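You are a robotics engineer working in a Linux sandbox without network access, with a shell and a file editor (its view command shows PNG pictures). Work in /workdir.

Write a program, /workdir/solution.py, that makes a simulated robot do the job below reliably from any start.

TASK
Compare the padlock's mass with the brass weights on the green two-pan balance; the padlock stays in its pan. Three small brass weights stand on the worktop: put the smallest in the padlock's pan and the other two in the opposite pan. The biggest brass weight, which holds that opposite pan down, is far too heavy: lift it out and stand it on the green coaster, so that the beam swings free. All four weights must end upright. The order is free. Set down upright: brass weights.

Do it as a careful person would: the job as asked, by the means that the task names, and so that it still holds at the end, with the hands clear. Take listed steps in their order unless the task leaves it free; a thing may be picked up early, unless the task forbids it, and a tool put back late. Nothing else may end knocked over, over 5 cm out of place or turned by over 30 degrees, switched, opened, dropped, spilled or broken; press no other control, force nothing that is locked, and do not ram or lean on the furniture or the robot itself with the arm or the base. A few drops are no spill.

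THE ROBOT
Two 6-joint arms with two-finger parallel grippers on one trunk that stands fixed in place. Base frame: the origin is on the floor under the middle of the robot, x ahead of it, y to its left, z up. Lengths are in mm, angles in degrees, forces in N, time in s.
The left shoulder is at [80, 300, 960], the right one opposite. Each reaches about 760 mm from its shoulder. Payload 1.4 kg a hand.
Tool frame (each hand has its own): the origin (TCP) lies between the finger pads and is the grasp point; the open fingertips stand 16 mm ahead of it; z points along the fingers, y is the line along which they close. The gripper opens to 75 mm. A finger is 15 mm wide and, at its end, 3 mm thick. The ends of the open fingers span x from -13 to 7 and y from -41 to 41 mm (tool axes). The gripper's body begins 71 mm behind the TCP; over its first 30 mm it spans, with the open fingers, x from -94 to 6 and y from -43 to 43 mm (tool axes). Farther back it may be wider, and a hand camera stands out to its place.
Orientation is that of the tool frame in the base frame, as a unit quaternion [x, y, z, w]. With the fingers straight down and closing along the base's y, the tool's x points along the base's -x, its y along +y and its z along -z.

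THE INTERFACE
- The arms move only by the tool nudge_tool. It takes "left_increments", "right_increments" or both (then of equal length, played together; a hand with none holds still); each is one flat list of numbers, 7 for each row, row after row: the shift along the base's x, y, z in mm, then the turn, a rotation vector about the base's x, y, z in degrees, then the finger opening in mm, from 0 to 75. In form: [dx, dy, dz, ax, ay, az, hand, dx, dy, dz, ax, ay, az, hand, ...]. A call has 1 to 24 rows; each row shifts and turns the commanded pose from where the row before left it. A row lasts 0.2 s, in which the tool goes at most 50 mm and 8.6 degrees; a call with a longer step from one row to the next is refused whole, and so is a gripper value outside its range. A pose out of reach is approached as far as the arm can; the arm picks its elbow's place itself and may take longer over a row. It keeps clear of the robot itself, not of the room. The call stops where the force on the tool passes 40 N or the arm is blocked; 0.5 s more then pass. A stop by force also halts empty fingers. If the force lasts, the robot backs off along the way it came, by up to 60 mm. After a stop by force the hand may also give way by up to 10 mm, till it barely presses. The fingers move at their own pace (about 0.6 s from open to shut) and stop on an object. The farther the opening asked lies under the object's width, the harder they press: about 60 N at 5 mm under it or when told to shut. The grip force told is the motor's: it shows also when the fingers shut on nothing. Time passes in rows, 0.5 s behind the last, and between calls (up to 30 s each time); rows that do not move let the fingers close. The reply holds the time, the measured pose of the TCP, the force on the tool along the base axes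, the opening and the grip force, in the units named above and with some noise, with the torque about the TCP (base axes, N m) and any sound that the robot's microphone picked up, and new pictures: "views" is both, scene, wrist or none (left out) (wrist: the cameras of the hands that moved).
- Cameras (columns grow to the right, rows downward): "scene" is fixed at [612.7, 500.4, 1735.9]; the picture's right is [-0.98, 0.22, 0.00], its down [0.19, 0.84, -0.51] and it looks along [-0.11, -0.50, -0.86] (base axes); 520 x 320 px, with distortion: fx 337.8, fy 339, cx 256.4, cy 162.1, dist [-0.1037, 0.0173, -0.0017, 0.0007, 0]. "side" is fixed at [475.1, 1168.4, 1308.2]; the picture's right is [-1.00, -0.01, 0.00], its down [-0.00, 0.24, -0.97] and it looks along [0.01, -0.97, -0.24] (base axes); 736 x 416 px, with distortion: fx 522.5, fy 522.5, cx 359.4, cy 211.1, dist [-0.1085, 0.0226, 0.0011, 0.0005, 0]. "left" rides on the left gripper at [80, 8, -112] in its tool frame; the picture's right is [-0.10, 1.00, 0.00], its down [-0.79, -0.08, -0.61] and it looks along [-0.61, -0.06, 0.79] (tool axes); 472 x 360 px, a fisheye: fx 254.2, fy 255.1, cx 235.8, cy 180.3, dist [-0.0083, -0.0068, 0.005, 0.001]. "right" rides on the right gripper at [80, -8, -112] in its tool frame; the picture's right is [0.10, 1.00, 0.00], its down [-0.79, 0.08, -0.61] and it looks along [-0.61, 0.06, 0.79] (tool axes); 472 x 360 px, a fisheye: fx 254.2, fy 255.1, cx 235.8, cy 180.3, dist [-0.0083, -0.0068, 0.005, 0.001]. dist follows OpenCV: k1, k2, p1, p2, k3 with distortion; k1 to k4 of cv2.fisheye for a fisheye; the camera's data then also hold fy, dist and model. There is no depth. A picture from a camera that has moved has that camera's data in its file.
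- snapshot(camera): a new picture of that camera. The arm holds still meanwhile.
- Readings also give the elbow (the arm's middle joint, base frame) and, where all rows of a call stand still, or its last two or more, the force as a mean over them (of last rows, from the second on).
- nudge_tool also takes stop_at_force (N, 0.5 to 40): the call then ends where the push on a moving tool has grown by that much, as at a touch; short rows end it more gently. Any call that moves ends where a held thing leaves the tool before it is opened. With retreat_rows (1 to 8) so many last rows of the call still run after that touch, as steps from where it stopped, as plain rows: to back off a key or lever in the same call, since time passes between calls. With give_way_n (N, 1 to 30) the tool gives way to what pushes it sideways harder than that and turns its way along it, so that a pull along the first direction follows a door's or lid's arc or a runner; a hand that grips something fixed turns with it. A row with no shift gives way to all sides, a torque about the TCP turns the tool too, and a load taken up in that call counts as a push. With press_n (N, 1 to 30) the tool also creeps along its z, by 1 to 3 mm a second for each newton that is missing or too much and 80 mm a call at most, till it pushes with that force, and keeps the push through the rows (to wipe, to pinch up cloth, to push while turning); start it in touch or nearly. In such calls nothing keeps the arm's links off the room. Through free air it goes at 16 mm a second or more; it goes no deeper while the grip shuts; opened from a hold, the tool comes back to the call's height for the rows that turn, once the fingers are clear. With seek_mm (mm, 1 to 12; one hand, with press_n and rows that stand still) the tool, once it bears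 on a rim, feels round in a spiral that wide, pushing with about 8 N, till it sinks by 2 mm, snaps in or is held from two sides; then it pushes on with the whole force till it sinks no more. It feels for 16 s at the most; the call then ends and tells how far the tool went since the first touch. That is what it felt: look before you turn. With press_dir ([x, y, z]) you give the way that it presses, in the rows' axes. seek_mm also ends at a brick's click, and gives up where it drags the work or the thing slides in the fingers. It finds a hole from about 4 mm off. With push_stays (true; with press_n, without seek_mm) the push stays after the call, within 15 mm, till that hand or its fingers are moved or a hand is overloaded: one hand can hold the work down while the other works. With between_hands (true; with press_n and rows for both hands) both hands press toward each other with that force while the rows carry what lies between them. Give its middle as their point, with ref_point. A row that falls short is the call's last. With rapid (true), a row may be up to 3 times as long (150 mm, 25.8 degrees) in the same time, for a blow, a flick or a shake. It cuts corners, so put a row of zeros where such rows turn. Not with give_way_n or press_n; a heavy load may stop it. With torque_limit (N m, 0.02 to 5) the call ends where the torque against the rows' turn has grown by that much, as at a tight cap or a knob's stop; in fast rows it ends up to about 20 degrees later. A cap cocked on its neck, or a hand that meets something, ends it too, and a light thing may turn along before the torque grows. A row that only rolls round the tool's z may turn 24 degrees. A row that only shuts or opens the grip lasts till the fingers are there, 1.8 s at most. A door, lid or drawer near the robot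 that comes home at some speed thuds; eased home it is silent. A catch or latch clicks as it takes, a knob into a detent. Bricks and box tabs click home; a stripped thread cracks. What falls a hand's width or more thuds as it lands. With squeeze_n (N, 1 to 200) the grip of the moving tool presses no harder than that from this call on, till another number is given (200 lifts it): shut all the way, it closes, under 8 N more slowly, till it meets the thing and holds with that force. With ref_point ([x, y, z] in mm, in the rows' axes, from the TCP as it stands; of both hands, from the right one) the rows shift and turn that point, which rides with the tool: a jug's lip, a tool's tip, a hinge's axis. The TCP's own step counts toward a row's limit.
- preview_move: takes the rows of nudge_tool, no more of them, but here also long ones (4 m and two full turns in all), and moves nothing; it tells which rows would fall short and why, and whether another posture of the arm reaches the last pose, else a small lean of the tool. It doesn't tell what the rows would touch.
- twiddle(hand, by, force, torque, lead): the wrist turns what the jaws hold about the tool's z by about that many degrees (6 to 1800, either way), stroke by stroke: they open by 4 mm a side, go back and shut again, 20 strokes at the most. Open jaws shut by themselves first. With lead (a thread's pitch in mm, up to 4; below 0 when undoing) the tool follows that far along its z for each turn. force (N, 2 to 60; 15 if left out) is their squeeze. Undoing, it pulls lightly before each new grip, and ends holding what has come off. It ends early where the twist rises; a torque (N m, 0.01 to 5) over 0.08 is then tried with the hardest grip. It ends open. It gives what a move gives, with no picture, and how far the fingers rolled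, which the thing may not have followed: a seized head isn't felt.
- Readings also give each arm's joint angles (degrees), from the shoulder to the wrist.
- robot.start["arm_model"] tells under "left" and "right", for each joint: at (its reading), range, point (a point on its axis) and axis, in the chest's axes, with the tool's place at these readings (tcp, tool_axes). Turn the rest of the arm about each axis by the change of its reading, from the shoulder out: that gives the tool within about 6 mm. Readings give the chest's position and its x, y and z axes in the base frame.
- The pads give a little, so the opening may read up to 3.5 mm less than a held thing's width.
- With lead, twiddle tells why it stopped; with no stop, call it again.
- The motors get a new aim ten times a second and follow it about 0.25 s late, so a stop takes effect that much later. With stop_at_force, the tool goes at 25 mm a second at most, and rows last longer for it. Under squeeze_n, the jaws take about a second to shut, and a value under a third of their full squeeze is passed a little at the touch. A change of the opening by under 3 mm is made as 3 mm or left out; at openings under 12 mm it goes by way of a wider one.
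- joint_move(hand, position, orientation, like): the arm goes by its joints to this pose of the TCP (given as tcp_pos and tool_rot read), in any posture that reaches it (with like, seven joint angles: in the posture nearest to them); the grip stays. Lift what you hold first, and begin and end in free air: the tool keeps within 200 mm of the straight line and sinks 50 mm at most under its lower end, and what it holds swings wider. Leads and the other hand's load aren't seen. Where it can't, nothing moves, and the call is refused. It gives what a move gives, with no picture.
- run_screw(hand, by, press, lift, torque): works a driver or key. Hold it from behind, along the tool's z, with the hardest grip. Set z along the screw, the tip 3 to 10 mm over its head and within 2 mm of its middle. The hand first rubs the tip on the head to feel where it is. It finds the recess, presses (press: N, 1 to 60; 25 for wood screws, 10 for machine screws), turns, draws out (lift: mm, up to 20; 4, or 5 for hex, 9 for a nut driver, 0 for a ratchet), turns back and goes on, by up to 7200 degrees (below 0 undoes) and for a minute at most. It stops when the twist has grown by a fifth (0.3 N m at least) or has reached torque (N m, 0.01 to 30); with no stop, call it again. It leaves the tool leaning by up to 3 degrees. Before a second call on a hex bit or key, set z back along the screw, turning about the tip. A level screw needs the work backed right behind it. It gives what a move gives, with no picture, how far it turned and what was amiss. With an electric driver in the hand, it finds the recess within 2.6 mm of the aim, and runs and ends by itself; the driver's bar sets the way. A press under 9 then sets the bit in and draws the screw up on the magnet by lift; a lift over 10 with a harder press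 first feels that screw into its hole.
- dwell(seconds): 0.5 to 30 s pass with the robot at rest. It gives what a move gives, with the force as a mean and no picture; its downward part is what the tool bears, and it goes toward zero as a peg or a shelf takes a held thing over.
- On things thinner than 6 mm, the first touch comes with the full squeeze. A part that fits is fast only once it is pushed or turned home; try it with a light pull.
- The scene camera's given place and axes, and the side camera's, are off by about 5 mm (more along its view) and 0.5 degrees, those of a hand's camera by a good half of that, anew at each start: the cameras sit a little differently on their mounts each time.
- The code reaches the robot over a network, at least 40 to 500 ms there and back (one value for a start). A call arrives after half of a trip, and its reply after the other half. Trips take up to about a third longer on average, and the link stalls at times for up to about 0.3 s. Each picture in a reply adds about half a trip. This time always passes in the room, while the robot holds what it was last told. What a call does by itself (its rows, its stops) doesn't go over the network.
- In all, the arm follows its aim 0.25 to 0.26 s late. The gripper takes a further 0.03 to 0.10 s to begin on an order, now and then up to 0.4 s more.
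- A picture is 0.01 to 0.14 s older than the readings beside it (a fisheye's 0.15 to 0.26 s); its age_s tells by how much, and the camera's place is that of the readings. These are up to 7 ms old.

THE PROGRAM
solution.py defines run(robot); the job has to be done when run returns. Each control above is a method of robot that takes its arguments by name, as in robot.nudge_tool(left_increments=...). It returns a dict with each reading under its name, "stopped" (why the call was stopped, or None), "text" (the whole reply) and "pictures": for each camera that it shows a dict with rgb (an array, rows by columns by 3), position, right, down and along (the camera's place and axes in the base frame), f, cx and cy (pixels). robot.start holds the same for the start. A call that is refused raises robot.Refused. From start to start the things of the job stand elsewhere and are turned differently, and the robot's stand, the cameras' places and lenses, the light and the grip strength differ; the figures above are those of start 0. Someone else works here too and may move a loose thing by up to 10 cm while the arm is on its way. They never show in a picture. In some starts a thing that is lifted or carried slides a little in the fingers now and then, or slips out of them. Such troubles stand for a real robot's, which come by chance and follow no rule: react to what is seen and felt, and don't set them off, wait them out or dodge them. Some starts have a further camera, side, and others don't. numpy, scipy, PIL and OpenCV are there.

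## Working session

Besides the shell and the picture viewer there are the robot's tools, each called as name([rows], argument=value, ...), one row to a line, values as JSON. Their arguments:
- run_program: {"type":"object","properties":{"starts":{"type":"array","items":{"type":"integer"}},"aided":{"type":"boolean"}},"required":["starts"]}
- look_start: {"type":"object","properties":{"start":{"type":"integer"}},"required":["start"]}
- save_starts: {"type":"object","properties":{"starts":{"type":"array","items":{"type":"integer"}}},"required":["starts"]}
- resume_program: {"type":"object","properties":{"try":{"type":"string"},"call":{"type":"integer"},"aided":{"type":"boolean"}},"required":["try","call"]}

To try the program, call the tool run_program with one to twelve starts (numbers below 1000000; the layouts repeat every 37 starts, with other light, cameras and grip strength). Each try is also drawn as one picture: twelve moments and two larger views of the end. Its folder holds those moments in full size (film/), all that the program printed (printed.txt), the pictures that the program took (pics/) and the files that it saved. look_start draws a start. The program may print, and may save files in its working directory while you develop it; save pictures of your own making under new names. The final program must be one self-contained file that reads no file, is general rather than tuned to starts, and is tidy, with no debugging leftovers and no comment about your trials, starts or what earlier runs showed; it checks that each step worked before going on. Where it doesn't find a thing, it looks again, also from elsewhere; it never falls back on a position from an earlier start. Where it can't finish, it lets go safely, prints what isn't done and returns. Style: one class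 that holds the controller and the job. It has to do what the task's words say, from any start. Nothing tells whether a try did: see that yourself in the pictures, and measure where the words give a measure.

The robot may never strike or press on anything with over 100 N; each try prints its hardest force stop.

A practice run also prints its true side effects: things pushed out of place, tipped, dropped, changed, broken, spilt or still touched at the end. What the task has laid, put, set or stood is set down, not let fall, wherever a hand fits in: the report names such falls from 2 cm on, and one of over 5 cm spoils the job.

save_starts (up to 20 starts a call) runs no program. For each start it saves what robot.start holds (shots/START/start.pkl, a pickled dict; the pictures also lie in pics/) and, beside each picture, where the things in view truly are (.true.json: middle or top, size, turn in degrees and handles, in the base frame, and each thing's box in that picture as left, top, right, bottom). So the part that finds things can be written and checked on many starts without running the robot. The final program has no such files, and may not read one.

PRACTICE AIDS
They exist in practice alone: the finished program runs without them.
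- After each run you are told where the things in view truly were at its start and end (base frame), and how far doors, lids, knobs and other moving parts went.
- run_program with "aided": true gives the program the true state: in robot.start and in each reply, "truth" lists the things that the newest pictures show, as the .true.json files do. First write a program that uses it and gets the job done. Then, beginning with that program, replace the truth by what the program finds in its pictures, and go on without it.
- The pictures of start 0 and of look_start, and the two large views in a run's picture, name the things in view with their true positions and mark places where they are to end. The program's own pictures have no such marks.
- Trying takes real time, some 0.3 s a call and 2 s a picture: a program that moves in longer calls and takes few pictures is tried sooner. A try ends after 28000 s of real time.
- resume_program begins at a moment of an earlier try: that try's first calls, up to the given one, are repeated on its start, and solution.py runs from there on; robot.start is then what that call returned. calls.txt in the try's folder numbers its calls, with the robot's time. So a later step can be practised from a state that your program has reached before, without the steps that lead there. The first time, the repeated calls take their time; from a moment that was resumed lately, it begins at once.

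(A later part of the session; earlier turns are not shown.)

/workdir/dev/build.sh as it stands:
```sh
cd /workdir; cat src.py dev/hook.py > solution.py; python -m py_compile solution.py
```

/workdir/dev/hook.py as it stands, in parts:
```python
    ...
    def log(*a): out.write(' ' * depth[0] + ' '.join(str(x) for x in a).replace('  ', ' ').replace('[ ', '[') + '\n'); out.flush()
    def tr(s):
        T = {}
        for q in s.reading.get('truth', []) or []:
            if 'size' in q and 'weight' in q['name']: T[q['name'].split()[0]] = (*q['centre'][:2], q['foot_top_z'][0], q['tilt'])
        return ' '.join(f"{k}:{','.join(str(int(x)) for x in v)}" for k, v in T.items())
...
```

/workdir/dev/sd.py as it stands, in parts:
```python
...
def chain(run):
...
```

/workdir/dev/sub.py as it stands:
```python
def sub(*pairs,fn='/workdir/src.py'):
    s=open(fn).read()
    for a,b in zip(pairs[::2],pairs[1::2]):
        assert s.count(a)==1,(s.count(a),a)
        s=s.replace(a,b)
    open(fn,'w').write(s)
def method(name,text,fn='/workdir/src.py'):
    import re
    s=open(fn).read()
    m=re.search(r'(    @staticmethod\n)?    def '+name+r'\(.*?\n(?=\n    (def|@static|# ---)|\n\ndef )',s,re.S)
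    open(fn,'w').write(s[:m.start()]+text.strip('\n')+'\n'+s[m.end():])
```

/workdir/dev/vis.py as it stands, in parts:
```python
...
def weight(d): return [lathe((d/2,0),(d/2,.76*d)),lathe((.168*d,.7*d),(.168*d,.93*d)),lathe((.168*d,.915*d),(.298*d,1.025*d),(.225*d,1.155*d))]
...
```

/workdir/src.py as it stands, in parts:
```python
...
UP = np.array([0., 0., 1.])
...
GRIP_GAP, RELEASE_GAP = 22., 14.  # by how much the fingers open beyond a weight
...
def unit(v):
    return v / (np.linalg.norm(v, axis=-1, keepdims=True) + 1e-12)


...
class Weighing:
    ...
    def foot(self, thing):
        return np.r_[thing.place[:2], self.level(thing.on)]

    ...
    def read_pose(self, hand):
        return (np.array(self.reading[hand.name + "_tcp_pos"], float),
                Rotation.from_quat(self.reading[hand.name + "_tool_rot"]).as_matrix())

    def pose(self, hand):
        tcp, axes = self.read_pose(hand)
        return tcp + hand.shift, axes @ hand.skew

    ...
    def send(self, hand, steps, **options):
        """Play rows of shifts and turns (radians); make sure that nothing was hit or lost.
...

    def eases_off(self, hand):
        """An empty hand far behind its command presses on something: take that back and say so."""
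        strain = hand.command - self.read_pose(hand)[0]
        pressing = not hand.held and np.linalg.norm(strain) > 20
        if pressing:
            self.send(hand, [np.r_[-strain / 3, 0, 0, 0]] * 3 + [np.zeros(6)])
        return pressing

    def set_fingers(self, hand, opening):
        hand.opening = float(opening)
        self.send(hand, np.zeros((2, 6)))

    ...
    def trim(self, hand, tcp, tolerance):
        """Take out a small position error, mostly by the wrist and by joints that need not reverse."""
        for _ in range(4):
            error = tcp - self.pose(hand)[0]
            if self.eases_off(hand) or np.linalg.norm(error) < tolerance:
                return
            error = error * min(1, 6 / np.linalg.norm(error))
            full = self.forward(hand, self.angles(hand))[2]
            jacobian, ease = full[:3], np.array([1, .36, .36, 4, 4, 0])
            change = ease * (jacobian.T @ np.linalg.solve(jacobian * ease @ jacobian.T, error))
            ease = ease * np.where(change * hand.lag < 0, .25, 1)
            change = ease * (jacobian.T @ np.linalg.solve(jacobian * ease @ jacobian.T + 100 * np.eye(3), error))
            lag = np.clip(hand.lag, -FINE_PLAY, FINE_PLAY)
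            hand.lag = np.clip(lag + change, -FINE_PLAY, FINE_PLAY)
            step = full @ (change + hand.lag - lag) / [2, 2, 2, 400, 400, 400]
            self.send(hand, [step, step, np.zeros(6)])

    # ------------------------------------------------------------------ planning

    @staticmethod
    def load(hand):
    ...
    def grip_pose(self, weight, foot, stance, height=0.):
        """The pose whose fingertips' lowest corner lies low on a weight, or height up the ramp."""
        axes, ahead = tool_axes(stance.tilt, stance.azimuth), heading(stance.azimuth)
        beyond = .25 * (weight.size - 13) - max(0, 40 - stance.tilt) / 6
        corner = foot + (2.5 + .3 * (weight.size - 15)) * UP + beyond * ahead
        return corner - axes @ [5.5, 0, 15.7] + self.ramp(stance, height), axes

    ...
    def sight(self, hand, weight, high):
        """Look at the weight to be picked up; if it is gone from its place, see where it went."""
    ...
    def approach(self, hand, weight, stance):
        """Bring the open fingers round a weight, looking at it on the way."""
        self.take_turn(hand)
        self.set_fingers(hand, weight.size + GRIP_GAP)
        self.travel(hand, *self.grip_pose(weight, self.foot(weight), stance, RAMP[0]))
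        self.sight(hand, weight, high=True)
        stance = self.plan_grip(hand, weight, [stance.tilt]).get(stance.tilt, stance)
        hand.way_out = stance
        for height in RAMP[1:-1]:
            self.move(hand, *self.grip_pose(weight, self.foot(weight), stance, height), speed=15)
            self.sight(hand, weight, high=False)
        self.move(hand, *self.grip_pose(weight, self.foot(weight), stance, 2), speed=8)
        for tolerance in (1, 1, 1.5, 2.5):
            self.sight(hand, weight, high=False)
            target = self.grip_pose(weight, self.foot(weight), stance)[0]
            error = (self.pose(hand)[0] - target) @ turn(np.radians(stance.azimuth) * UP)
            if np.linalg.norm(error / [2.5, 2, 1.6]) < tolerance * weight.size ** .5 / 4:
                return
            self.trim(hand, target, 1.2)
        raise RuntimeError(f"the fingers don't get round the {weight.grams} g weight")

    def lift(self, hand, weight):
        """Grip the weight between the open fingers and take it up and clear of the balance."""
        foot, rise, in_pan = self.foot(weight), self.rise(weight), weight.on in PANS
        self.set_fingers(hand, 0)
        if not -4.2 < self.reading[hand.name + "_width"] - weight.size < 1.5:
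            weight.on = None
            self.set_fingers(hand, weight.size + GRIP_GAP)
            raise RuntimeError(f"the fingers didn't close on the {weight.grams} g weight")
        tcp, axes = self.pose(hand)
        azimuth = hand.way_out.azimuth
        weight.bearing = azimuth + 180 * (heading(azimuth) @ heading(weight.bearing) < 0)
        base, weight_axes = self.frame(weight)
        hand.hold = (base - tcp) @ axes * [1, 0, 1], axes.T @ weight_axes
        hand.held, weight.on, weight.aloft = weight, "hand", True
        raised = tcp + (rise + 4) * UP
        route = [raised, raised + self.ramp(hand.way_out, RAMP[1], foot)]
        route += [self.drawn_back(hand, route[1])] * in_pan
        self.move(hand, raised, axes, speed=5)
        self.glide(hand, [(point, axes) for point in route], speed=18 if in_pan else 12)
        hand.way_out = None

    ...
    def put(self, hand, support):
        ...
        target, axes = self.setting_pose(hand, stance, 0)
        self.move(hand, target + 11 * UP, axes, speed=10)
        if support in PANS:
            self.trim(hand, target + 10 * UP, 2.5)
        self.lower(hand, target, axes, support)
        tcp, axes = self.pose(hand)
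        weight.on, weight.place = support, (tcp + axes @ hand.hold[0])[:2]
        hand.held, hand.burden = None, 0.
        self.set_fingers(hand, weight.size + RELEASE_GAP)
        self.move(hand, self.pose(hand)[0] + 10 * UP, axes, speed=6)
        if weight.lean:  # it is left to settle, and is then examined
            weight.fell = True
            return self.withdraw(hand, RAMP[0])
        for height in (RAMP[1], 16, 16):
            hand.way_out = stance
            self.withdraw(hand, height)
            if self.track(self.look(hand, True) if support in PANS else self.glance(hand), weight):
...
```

```bash
cd /workdir && cat > dev/rt.sh <<'E'
# rt.sh RUN : righting summary
grep -B1 -A0 '^ *examine \[\|^ *plan_right\|^ *!! \(approach\|lift\|put\|examine\|survey\)\|EASED\|^ *choose_set' /workdir/runs/$1/log.txt >/dev/null
awk '/glance #/{g=$0} /^ *examine \[|^ *plan_right|^ *!! (approach|lift|put|examine|survey)|EASED|^ *lower|^lift/{sub(/.* T /,"",g); sub(/ 500:.*/,"",g); print NR, $0, " |T", g}' /workdir/runs/$1/log.txt | sed 's/RuntimeError//; s/  */ /g' | cut -c1-230
E
sh dev/rt.sh 022_start68; echo; sh dev/rt.sh 022_start70
```

```text
55 lift right 100 |T 20:606,89,900,0 100:534,-349,900,0 50:528,-71,900,0
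92 examine [0.99, 0.93, 0.64, 0.33, 0.4, 0.74, 0.63, 0.33, 0.32, 0.61, 0.44, 0.54] [586. -273.1] lean0 b0 |T 20:606,89,900,0 100:578,-258,900,0 50:528,-71,900,0
120 lift left 20 |T 20:606,89,900,0 100:578,-258,900,0 50:528,-71,900,0
156 examine [0.71, 0.7, 0.69, 0.8, 0.5, 0.67, 0.65, 0.65, 0.49, 0.68, 0.51, 0.64] [640.4 -19.8] lean90 b60 |T 20:627,-1,898,90 100:578,-258,900,0 50:528,-71,900,0
157 plan_righting 20 right t52 az51 sl0.5 m-7.0 |T 20:627,-1,898,90 100:578,-258,900,0 50:528,-71,900,0
172 EASED [4.3 4.2 -22.1] |T 20:627,-1,898,90 100:578,-258,900,0 50:528,-71,900,0
174 !! approach ("the right hand doesn't get where it is sent") |T 20:627,-1,898,90 100:578,-258,900,0 50:528,-71,900,0
177 plan_righting 20 right t52 az51 sl0.5 m-3.7 |T 20:627,-1,898,90 100:578,-258,900,0 50:528,-71,900,0
192 EASED [-6.2 -1.4 -21.3] |T 20:627,-1,898,90 100:578,-258,900,0 50:528,-71,900,0
194 !! approach ("the right hand doesn't get where it is sent") |T 20:627,-1,898,90 100:578,-258,900,0 50:528,-71,900,0
197 plan_righting 20 right t52 az51 sl0.5 m-4.2 |T 20:627,-1,898,90 100:578,-258,900,0 50:528,-71,900,0
212 EASED [-6.1 -1.7 -25. ] |T 20:627,-1,898,90 100:578,-258,900,0 50:528,-71,900,0
214 !! approach ("the right hand doesn't get where it is sent") |T 20:627,-1,898,90 100:578,-258,900,0 50:528,-71,900,0
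217 plan_righting 20 right t52 az51 sl0.5 m-4.8 |T 20:627,-1,898,90 100:578,-258,900,0 50:528,-71,900,0
233 EASED [-6.2 -1.8 -24.2] |T 20:627,-1,898,90 100:578,-258,900,0 50:528,-71,900,0
235 !! approach ("the right hand doesn't get where it is sent") |T 20:627,-1,898,90 100:578,-258,900,0 50:528,-71,900,0
238 plan_righting 20 right t52 az51 sl0.5 m-3.8 |T 20:627,-1,898,90 100:578,-258,900,0 50:528,-71,900,0
253 EASED [-5.2 -1.5 -22.4] |T 20:627,-1,898,90 100:578,-258,900,0 50:528,-71,900,0
255 !! approach ("the right hand doesn't get where it is sent") |T 20:627,-1,898,90 100:578,-258,900,0 50:528,-71,900,0
258 plan_righting 20 right t52 az51 sl0.5 m-4.2 |T 20:627,-1,898,90 100:578,-258,900,0 50:528,-71,900,0
273 EASED [-6.7 -4.1 -25.1] |T 20:627,-1,898,90 100:578,-258,900,0 50:528,-71,900,0
275 !! approach ("the right hand doesn't get where it is sent") |T 20:627,-1,898,90 100:578,-258,900,0 50:528,-71,900,0
304 lift right 50 |T 20:627,-1,898,90 100:578,-258,900,0 50:528,-71,900,0
342 examine [0.58, 0.7, 0.35, 0.76, 0.35, 0.54, 0.58, 0.72, 0.48, 0.5, 0.34, 0.56] [636.5 -112.9] lean90 b75 |T 20:627,-1,898,90 100:578,-258,900,0 50:622,-89,897,90
368 lift right 100 |T 20:627,-1,898,90 100:578,-258,900,0 50:622,-89,897,90
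373 !! lift ('the 100 g weight slipped out') |T 20:627,-1,898,90 100:578,-258,900,0 50:622,-89,897,90

51 lift right 100 |T 20:540,79,900,0 100:616,-224,900,0 50:534,11,900,0
56 !! lift ('the 100 g weight slipped out') |T 20:540,79,900,0 100:616,-224,900,0 50:534,11,900,0
87 lift left 20 |T 20:540,79,900,0 100:624,-257,900,0 50:534,11,900,0
124 examine [0.89, 0.92, 0.44, 0.59, 0.49, 0.75, 0.63, 0.52, 0.71, 0.23, 0.7, 0.7] [561.2 -34.7] lean90 b240 |T 20:563,-35,898,90 100:624,-257,900,0 50:534,11,900,0
125 plan_righting 20 right t36 az53 sl0.5 m9.7 |T 20:563,-35,898,90 100:624,-257,900,0 50:534,11,900,0
137 !! approach ('the 20 g weight is not where it was') |T 20:540,-99,898,90 100:624,-257,900,0 50:534,11,900,0
165 examine [0.59, 0.72, 0.63, 0.86, 0.56, 0.47, 0.54, 0.49, 0.38, 0.61, 0.64, 0.44] [535.3 -99.1] lean90 b255 |T 20:540,-99,898,90 100:624,-257,900,0 50:534,11,900,0
166 plan_righting 20 right t44 az78 sl0.5 m8.6 |T 20:540,-99,898,90 100:624,-257,900,0 50:534,11,900,0
196 EASED [-8.4 2.3 -21. ] |T 20:540,-99,898,90 100:624,-257,900,0 50:534,11,900,0
209 EASED [-7.4 1.7 -21.7] |T 20:540,-99,898,90 100:624,-257,900,0 50:534,11,900,0
210 !! approach ("the fingers don't get round the 20 g weight") |T 20:540,-99,898,90 100:624,-257,900,0 50:534,11,900,0
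213 plan_righting 20 right t24 az64 sl1.2 m7.6 |T 20:540,-99,898,90 100:624,-257,900,0 50:534,11,900,0
238 lift right 20 |T 20:540,-99,898,90 100:624,-257,900,0 50:534,11,900,0
241 !! lift ("the fingers didn't close on the 20 g weight") |T 20:540,-99,898,90 100:624,-257,900,0 50:534,11,900,0
269 examine [0.57, 0.62, 0.56, 0.8, 0.53, 0.53, 0.46, 0.47, 0.46, 0.49, 0.44, 0.44] [537.1 -99.6] lean90 b255 |T 20:541,-100,897,90 100:624,-257,900,0 50:534,11,900,0
270 plan_righting 20 right t48 az78 sl0.5 m8.6 |T 20:541,-100,897,90 100:624,-257,900,0 50:534,11,900,0
304 lift right 20 |T 20:541,-100,897,90 100:624,-257,900,0 50:534,11,900,0
326 lower [525.5 -325.4 921.9] |T 20:520,-319,937,60 100:624,-257,900,0 50:534,11,900,0
348 examine [0.71, 0.78, 0.59, 0.65, 0.47, 0.51, 0.45, 0.34, 0.42, 0.3, 0.5, 0.45] [526. -329.7] lean90 b180 |T 20:524,-321,897,90 100:624,-257,900,0 50:534,11,900,0
349 plan_righting 20 right t80 az-4 sl0.5 m11.6 |T 20:524,-321,897,90 100:624,-257,900,0 50:534,11,900,0
376 lift right 20 |T 20:524,-321,897,90 100:624,-257,900,0 50:534,11,900,0
397 lower [525.9 -325.5 915.7] |T 20:524,-320,943,25 100:624,-257,900,0 50:534,11,900,0
437 lift left 50 |T 20:536,-316,900,0 100:624,-257,900,0 50:534,11,900,0
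470 examine [0.9, 0.8, 0.4, 0.68, 0.4, 0.57, 0.45, 0.46, 0.53, 0.6, 0.7, 0.4] [586.6 46.7] lean0 b0 |T 20:536,-316,900,0 100:624,-257,900,0 50:594,45,900,0
493 lift right 100 |T 20:536,-316,900,0 100:624,-257,900,0 50:594,45,900,0
531 examine [0.78, 0.8, 0.53, 0.44, 0.58, 0.36, 0.37, 0.59, 0.32, 0.46, 0.34, 0.53] [600. -127.7] lean0 b0 |T 20:536,-316,900,0 100:604,-126,900,0 50:594,45,900,0
```

```bash
cd /workdir && sed -n 40,58p runs/022_start70/log.txt | cut -c1-200; sed -n 360,374p runs/022_start68/log.txt | cut -c1-200; grep -h -B3 'left the tool' runs/019*/log.txt | cut -c1-170
```

```text
  #16 34s glide r 7 [584.8 -230.5 960.7] w 48.0 f [-1. 0. 1.] 
 glance #17 r T 20:540,79,900,0 100:616,-224,900,0 50:534,11,900,0 500:700,-99,980,0
 track True [0.93] 100 [607.4 -227.5] shz-4.9
 move [596.8 -228.9 935. ]
  #18 37s glide r 5 [595.5 -228.7 933.8] w 48.0 f [-3. -2. 1.] 
 glance #19 r T 20:540,79,900,0 100:616,-224,900,0 50:534,11,900,0 500:700,-99,980,0
 track True [0.73] 100 [607. -226.2] shz-5.6
 move [602.4 -226.8 923. ]
  #20 40s glide r 5 [602.2 -226.9 922.9] w 48.0 f [-5. -1. -1.] 
 glance #21 r T 20:540,79,900,0 100:616,-224,900,0 50:534,11,900,0 500:700,-99,980,0
 track True [0.64] 100 [606.4 -225.1] shz-6.1
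lift right 100
 #22 43s set_fingers r 2 [604.1 -227.4 923. ] w 24.8 f [-6. -1. 0.] 
 move [604.1 -227.4 933. ]
  #23 45s glide r 7 [604.6 -226.8 929.8] w 24.8 f [3. -1. -2.] 
 #24 47s glide r 9 [589. -229.6 975.3] w 0.0 f [-0. -1. -0.] stopped in row 7 (right hand): the held thing left the tool; the commanded pose is now the measured one 
 !! lift RuntimeError('the 100 g weight slipped out')
move [554.3 -234.2 1045.3]
 #25 50s glide r 12 [555.6 -233.8 1035.9] w 0.0 f [0. -0. -2.] 
  #161 327s glide r 5 [579.1 -276.6 920.7] w 48.1 f [-1. -1. 2.] 
 glance #162 r T 20:627,-1,898,90 100:578,-258,900,0 50:622,-89,897,90 500:700,-149,980,0
 track True [0.75] 100 [586.6 -275. ] shz-7.7
 trim [583. -275.2 921. ]
  #163 329s trim r 3 [583.3 -275.5 922.2] w 48.1 f [-1. -1. 2.] 
  #164 330s trim r 3 [583.4 -275.3 920.7] w 48.1 f [-0. -0. 2.] 
 glance #165 r T 20:627,-1,898,90 100:578,-258,900,0 50:622,-89,897,90 500:700,-149,980,0
 track True [0.79] 100 [586.2 -273.7] shz-7.8
lift right 100
 #166 333s set_fingers r 2 [583.4 -275.2 920.2] w 24.8 f [-2. -0. 2.] 
 move [583.4 -275.2 930.2]
  #167 335s glide r 7 [583.2 -275.1 926.5] w 24.8 f [1. 1. -3.] 
 #168 337s glide r 9 [569.1 -276.1 976.3] w 0.0 f [0. 1. -1.] stopped in row 8 (right hand): the held thing left the tool; the commanded pose is now the measured one 
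 !! lift RuntimeError('the 100 g weight slipped out')
 move [691.2 -139.8 1044.1]
  #28 55s glide r 22 [689.9 -140. 1042.4] w 44.2 f [-1. -0. -5.] 
 move [670.9 -140.7 1080.4]
  #29 58s glide r 8 [678.2 -138.7 1134.6] w 0.0 f [-0. -1. 0.] stopped in row 6 (right hand): the held thing left the tool; the commanded pose is now the measured one 
--
 track True [0.95] 500 [679.6 -141.2] shz6.7
 #49 98s set_fingers r 2 [674.9 -142.5 1004. ] w 43.0 f [-3. -2. -0.] 
 move [674.9 -142.5 1046. ]
  #50 102s glide r 22 [686.8 -139.8 1072.4] w 0.0 f [-1. -0. -1.] stopped in row 16 (right hand): the held thing left the tool; the commanded pose is now the measured one
--
 measure_hold [0.82] [13.  0.4 15.6] up56.2
 choose_setting t60 az12 sl0.5 m8.5 [687.9 -161.7]
 move [505. -271.7 1111.6]
  #139 283s glide r 14 [533.4 -269.9 1020.8] w 0.0 f [0. -0. 1.] stopped in row 5 (right hand): the held thing left the tool; the commanded pose is now the measured one 
--
 track None [] 500 [681.3 -86.2] shz-11.0
 #97 220s set_fingers r 2 [679.7 -85.7 1004.2] w 43.5 f [-2. -0. 1.] 
 move [679.7 -85.7 1046.2]
  #98 224s glide r 22 [686.6 -83.6 1088.1] w 0.0 f [1. 0. -0.] stopped in row 17 (right hand): the held thing left the tool; the commanded pose is now the measured one 
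```

```bash
cd /workdir && cat > dev/t2.py <<'E'
import sys,glob;sys.path.insert(0,'dev');from sd import *
rows=[]
for run in sorted(glob.glob('runs/019*')):
    try: C=chain(run[5:])
    except Exception as e: print(run,e);continue
    for o in C:
        if o.g or o.who in('glance','set_fingers','lower') or o.qa is None: continue
        dz=o.d[2]; exp=o.Jz@o.lag
        rows.append((dz,dz-exp,np.linalg.norm(o.d),run[9:],o.N,o.who,o.p))
a=np.array([r[:3] for r in rows]);print(len(a))
for k in range(3): print(np.percentile(a[:,k],[0,.5,2,10,50,90,98,99.5,100]))
for r in sorted(rows,key=lambda r:-r[2])[:14]: print(np.array(r[:3]),*r[3:])
E
python3 dev/t2.py; python3 dev/sd.py 022_start70 88 104 | cut -c1-190; sed -n 166,210p runs/022_start70/log.txt | grep -v 'glance\|move' | cut -c1-120
```

```text
703
[-56.7 -51.7 -46.7 -11.5  -1.3   6.3  13.   14.3  24.2]
[-48.7 -44.9 -41.2  -8.8   0.4   4.1   7.3   9.8  19.8]
[ 0.   0.2  1.   2.2  4.7 20.8 49.7 58.7 64.4]
[-52.8 -45.2  64.4] start56 128 trim [571.6 118.1 902.2]
[-50.1 -42.5  61.4] start56 127 trim [571.7 118.6 902.2]
[-52.7 -45.1  60.3] start50 74 trim [581.8  78.9 921.3]
[-56.7 -48.7  58.8] start56 271 trim [ 698.4 -109.8 1015.6]
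[-47.4 -39.8  58.5] start56 126 trim [571.3 117.5 902.8]
[-50.7 -43.2  58. ] start50 73 trim [581.6  79.1 921.1]
[-48.9 -41.5  55.9] start50 72 trim [581.1  78.7 921.6]
[-53.7 -46.1  55.6] start56 270 trim [ 698.2 -110.  1015.8]
[-44.1 -36.5  55.1] start56 125 trim [571.6 118.  902.8]
[-3.3  0.1 53.6] start61 119 trim [ 663.3 -175.6  924.6]
[-46.7 -39.2  53.3] start50 71 trim [580.1  78.3 922.1]
[-50.4 -43.4  52.2] start56 269 trim [ 698.2 -110.  1015.9]
[-40.8 -33.2  51.6] start56 123 trim [571.8 118.4 902.9]
[-44.  -36.5  50.3] start50 69 trim [580.   78.2 922.3]
88 r glance None 0.0 [538.3 -97.4 924.4] cmd-meas [ -6.5   2.4 -18.3] sum [0. 0. 0.] dq [0.7 1.4 1.  0.  0.8 0.1] lag [0.1 0.6 0.3 0.  0.1 0. ] 
89 r trim None 0.0 [538.  -97.4 924.3] cmd-meas [ -8.4   2.3 -21. ] sum [-2.3 -0.  -2.8] dq [0.7 1.6 1.2 0.2 0.7 0.2] lag [0.1 0.6 0.3 0.2 0.1 0. ] 
90 r eases_off None 0.0 [537.1 -98.3 929.2] cmd-meas [ 0.9  0.9 -4.9] sum [ 8.4 -2.3 21. ] dq [ 0.3  1.3 -1.5  1.   0.7 -0.2] lag [0.1 0.6 0.3 0.2 0.1 0. ] 
91 r glance None 0.0 [537.1 -98.3 929.2] cmd-meas [ 0.9  0.9 -4.9] sum [0. 0. 0.] dq [ 0.3  1.3 -1.5  1.   0.7 -0.2] lag [0.1 0.6 0.3 0.2 0.1 0. ] 
92 r trim None 0.0 [539.2 -97.8 925.9] cmd-meas [ 0.4  1.5 -7.3] sum [ 1.6  1.1 -5.7] dq [ 0.3  1.  -0.5  0.1  0.5 -0.2] lag [ 0.1  0.6  0.3 -0.2  0.1  0. ] 
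93 r trim None 0.0 [538.9 -97.8 925.5] cmd-meas [ -1.7   1.9 -11.1] sum [-2.4  0.3 -4.2] dq [ 0.5  0.9  0.6 -0.5  0.8  0.2] lag [ 0.1  0.6  0.3 -0.   0.1  0. ] 
94 r trim None 0.0 [538.8 -97.5 925.3] cmd-meas [ -3.6   1.9 -14.6] sum [-1.9  0.4 -3.8] dq [ 0.5  1.1  0.8 -0.4  0.8  0.2] lag [0.1 0.6 0.3 0.1 0.1 0. ] 
95 r trim None 0.0 [539.1 -97.4 925.3] cmd-meas [ -5.6   1.9 -18.2] sum [-1.8  0.1 -3.5] dq [0.7 1.5 0.8 0.1 1.  0.1] lag [0.1 0.6 0.3 0.2 0.1 0. ] 
96 r glance None 0.0 [539.  -97.4 925.3] cmd-meas [ -5.5   1.9 -18.2] sum [0. 0. 0.] dq [0.7 1.5 0.7 0.1 1.  0.1] lag [0.1 0.6 0.3 0.2 0.1 0. ] 
97 r trim None 0.0 [538.9 -97.2 924.9] cmd-meas [ -7.4   1.7 -21.7] sum [-2.  -0.  -3.9] dq [0.7 1.7 1.2 0.1 1.  0.2] lag [0.1 0.6 0.3 0.2 0.1 0. ] 
98 r eases_off None 0.0 [539.8 -97.6 932. ] cmd-meas [-0.9  0.4 -7.1] sum [ 7.4 -1.7 21.7] dq [ 0.3  0.8 -0.2  0.2  0.9 -0. ] lag [0.1 0.6 0.3 0.2 0.1 0. ] 
99 r set_fingers None 0.0 [539.8 -97.3 932.1] cmd-meas [-0.9  0.1 -7.2] sum [0. 0. 0.] dq [ 0.3  0.8 -0.1  0.2  0.8 -0. ] lag [0.1 0.6 0.3 0.2 0.1 0. ] 
100 r glide None 0.0 [ 494.5 -180.  1000.6] cmd-meas [ 0.  -2.1  6. ] sum [-44.4 -84.9  81.7] dq [-0.  -1.1  0.4 -0.4  0.8  0.4] lag [-0.1 -0.6 -0.1  0.3  0.2  0.2] 
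101 r glance None 0.0 [ 494.5 -180.  1000.7] cmd-meas [ 0.  -2.1  5.9] sum [0. 0. 0.] dq [-0.  -1.1  0.4 -0.4  0.8  0.4] lag [-0.1 -0.6  0.3  0.3  0.2  0.2] 
102 r glide None 0.0 [ 533.3 -110.   967.2] cmd-meas [ 0.8  0.9 -6.2] sum [ 39.6  73.  -45.6] dq [ 0.2  0.7  0.1 -0.3  0.4  0.2] lag [ 0.1  0.6 -0.3 -0.3  0.2  0.2] 
103 r glide None 0.0 [ 525.9 -113.2  950.3] cmd-meas [ 1.3  0.6 -0.4] sum [ -7.   -3.6 -11.1] dq [-0.1  0.5 -0.7  0.2 -0.4 -0. ] lag [-0.1  0.6  0.3  0.3 -0.2  0.1] 
104 r glance None 0.0 [ 525.9 -113.2  950.3] cmd-meas [ 1.3  0.6 -0.4] sum [0. 0. 0.] dq [-0.1  0.5 -0.7  0.2 -0.4 -0. ] lag [-0.1  0.6  0.3  0.3 -0.2 -0. ] 
plan_righting 20 right t44 az78 sl0.5 m8.6
approach right 20
 #75 159s set_fingers r 2 [515.7 -104.8 1008.4] w 37.8 f [-6. -1. -2.] 
  #76 162s glide r 9 [525.7 -144.9 997.1] w 37.8 f [-9. 1. -3.] 
 look #77 r False 0.21/2 sh[-10.1 -3.9 -2.6] sk[2.9 1.5 -6.4] sw16.0
 track True [0.59] 20 [536.7 -98.7] shz-3.3
  #78 165s glide r 7 [531.5 -124.1 954.1] w 37.8 f [7. 0. 1.] 
 track True [0.64] 20 [531.4 -95.8] shz-4.7
  #80 167s glide r 5 [528.1 -108.4 931.7] w 37.8 f [8. 1. 1.] 
 track True [0.64] 20 [529. -95.] shz-5.3
  #82 170s glide r 5 [528.8 -102.5 923.8] w 37.8 f [-3. -1. 1.] 
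 track True [0.62] 20 [528.4 -94.9] shz-4.4
 trim [527.1 -101.1 917.7]
  #84 172s trim r 3 [528.3 -101.8 920.5] w 37.7 f [-0. -2. 2.] 
  #85 173s trim r 3 [528.3 -101.6 920.2] w 37.7 f [2. -1. 6.] 
  #86 175s trim r 3 [528.1 -101.4 920. ] w 37.7 f [-4. -2. 2.] 
  #87 176s trim r 3 [528.2 -101.3 920. ] w 37.7 f [4. -2. 6.] 
 track True [0.65] 20 [528. -94.9] shz-4.0
 trim [526.6 -101.1 917.7]
  #89 178s trim r 3 [527.9 -101.3 920.3] w 37.8 f [-3. -2. 3.] 
  #90 180s eases_off r 4 [527. -102.2 925.2] w 37.8 f [-7. -2. -2.] 
  EASED [-8.4  2.3 -21. ]
 track True [0.62] 20 [528.6 -95. ] shz-4.1
 trim [527.3 -101.2 917.7]
  #92 182s trim r 3 [529.1 -101.7 921.8] w 37.7 f [1. -1. 2.] 
  #93 183s trim r 3 [528.8 -101.7 921.4] w 37.8 f [-7. -2. -0.] 
  #94 184s trim r 3 [528.7 -101.4 921.2] w 37.8 f [-6. -2. 1.] 
  #95 186s trim r 3 [529. -101.3 921.2] w 37.7 f [1. -2. 4.] 
 track True [0.61] 20 [528.2 -95.1] shz-3.7
 trim [526.8 -101.3 917.7]
  #97 188s trim r 3 [528.8 -101.1 921.2] w 37.7 f [0. -1. 5.] 
  #98 189s eases_off r 4 [529.7 -101.5 928.3] w 37.8 f [-9. -2. -2.] 
  EASED [-7.4  1.7 -21.7]
 !! approach RuntimeError("the fingers don't get round the 20 g weight")
```

```bash
cd /workdir && sed -n 213,241p runs/022_start70/log.txt | grep -v 'glance\|move' | cut -c1-120; python3 dev/lk.py 022_start70 3 2 "(120,130,350,330)" 101 104 106 108 2>&1 | tail -2
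```

```text
plan_righting 20 right t24 az64 sl1.2 m7.6
approach right 20
 #99 191s set_fingers r 2 [529.7 -101.2 928.4] w 37.8 f [-4. -2. -0.] 
  #100 193s glide r 8 [484.4 -183.9 996.9] w 37.8 f [2. 1. -1.] 
 look #101 r False 0.29/2 sh[-10.1 -3.9 -3.7] sk[2.9 1.5 -6.4] sw16.0
 track True [0.74] 20 [535. -97.9] shz-2.8
  #102 197s glide r 11 [523.2 -113.9 964.4] w 37.8 f [-7. -3. -3.] 
  #103 198s glide r 3 [515.8 -117.1 947.5] w 37.8 f [-0. 0. 1.] 
 track True [0.65] 20 [531.7 -96.1] shz-2.4
  #105 201s glide r 5 [527.2 -103.5 938.7] w 37.8 f [1. -0. 1.] 
 track True [0.65] 20 [530.3 -95. ] shz-3.1
  #107 204s glide r 6 [528.2 -98.3 924.7] w 37.8 f [-0. -2. 1.] 
 track True [0.67] 20 [529.8 -94.6] shz-2.9
 trim [527.5 -97.2 919.2]
  #109 206s trim r 3 [527.9 -97.7 920.2] w 37.8 f [-2. -1. 2.] 
 track True [0.6] 20 [529.1 -94.7] shz-2.8
lift right 20
 #111 208s set_fingers r 2 [528.2 -97.6 920. ] w 17.2 f [-5. -3. -0.] 
 #112 210s set_fingers r 2 [525.6 -95.3 920.3] w 37.2 f [-7. -3. -0.] 
 !! lift RuntimeError("the fingers didn't close on the 20 g weight")
```

```bash
cd /workdir && python3 - <<'E'
import sys; sys.path.insert(0,'dev')
from sub import *
method("eases_off",'''    def eases_off(self, hand):
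        """An empty hand far behind its command presses on something: ease that, and say so."""
        strain = hand.command - self.read_pose(hand)[0]
        pressing = not hand.held and np.linalg.norm(strain) > 19
        if pressing:
            excess = strain - 9 * unit(strain)
            self.send(hand, [np.r_[-excess / 3, 0, 0, 0]] * 3 + [np.zeros(6)])
        return pressing
''')
sub('''        """Take out a small position error, mostly by the wrist and by joints that need not reverse."""
        for _ in range(4):
            error = tcp - self.pose(hand)[0]
            if self.eases_off(hand) or np.linalg.norm(error) < tolerance:
                return
''','''        """Take out a small position error, mostly by the wrist and by joints that need not reverse.

        Returns False if something is in the way.
        """
        for _ in range(4):
            error = tcp - self.pose(hand)[0]
            if np.linalg.norm(error) < tolerance:
                break
''')
sub('''            self.send(hand, [step, step, np.zeros(6)])
''','''            self.send(hand, [step, step, np.zeros(6)])
            if self.eases_off(hand):
                return False
        return True
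''')
sub('''        for tolerance in (1, 1, 1.5, 2.5):
            self.sight(hand, weight, high=False)
            target = self.grip_pose(weight, self.foot(weight), stance)[0]
''','''        spare = 0.
        for tolerance in (1, 1, 1.5, 2.5):
            self.sight(hand, weight, high=False)
            target = self.grip_pose(weight, self.foot(weight), stance)[0] + spare * UP
''')
sub('''            self.trim(hand, target, 1.2)
        raise''','''            if not self.trim(hand, target, 1.2):  # the fingertips are down on the support
                spare = np.clip(spare + (self.pose(hand)[0] - target)[2], 0, 4)
        raise''')
sub('''        if not -4.2 < self.reading[hand.name + "_width"] - weight.size < 1.5:
''','''        if not -4.2 < self.reading[hand.name + "_width"] - weight.size < (.3 * weight.size if weight.lean else 1.5):
''')
sub("self.set_fingers(hand, weight.size + RELEASE_GAP)","self.set_fingers(hand, max(weight.size, self.reading[hand.name + \"_width\"]) + RELEASE_GAP)")
E
sh dev/build.sh; cp src.py dev/src_v4.py
```

```text
(no output)
```

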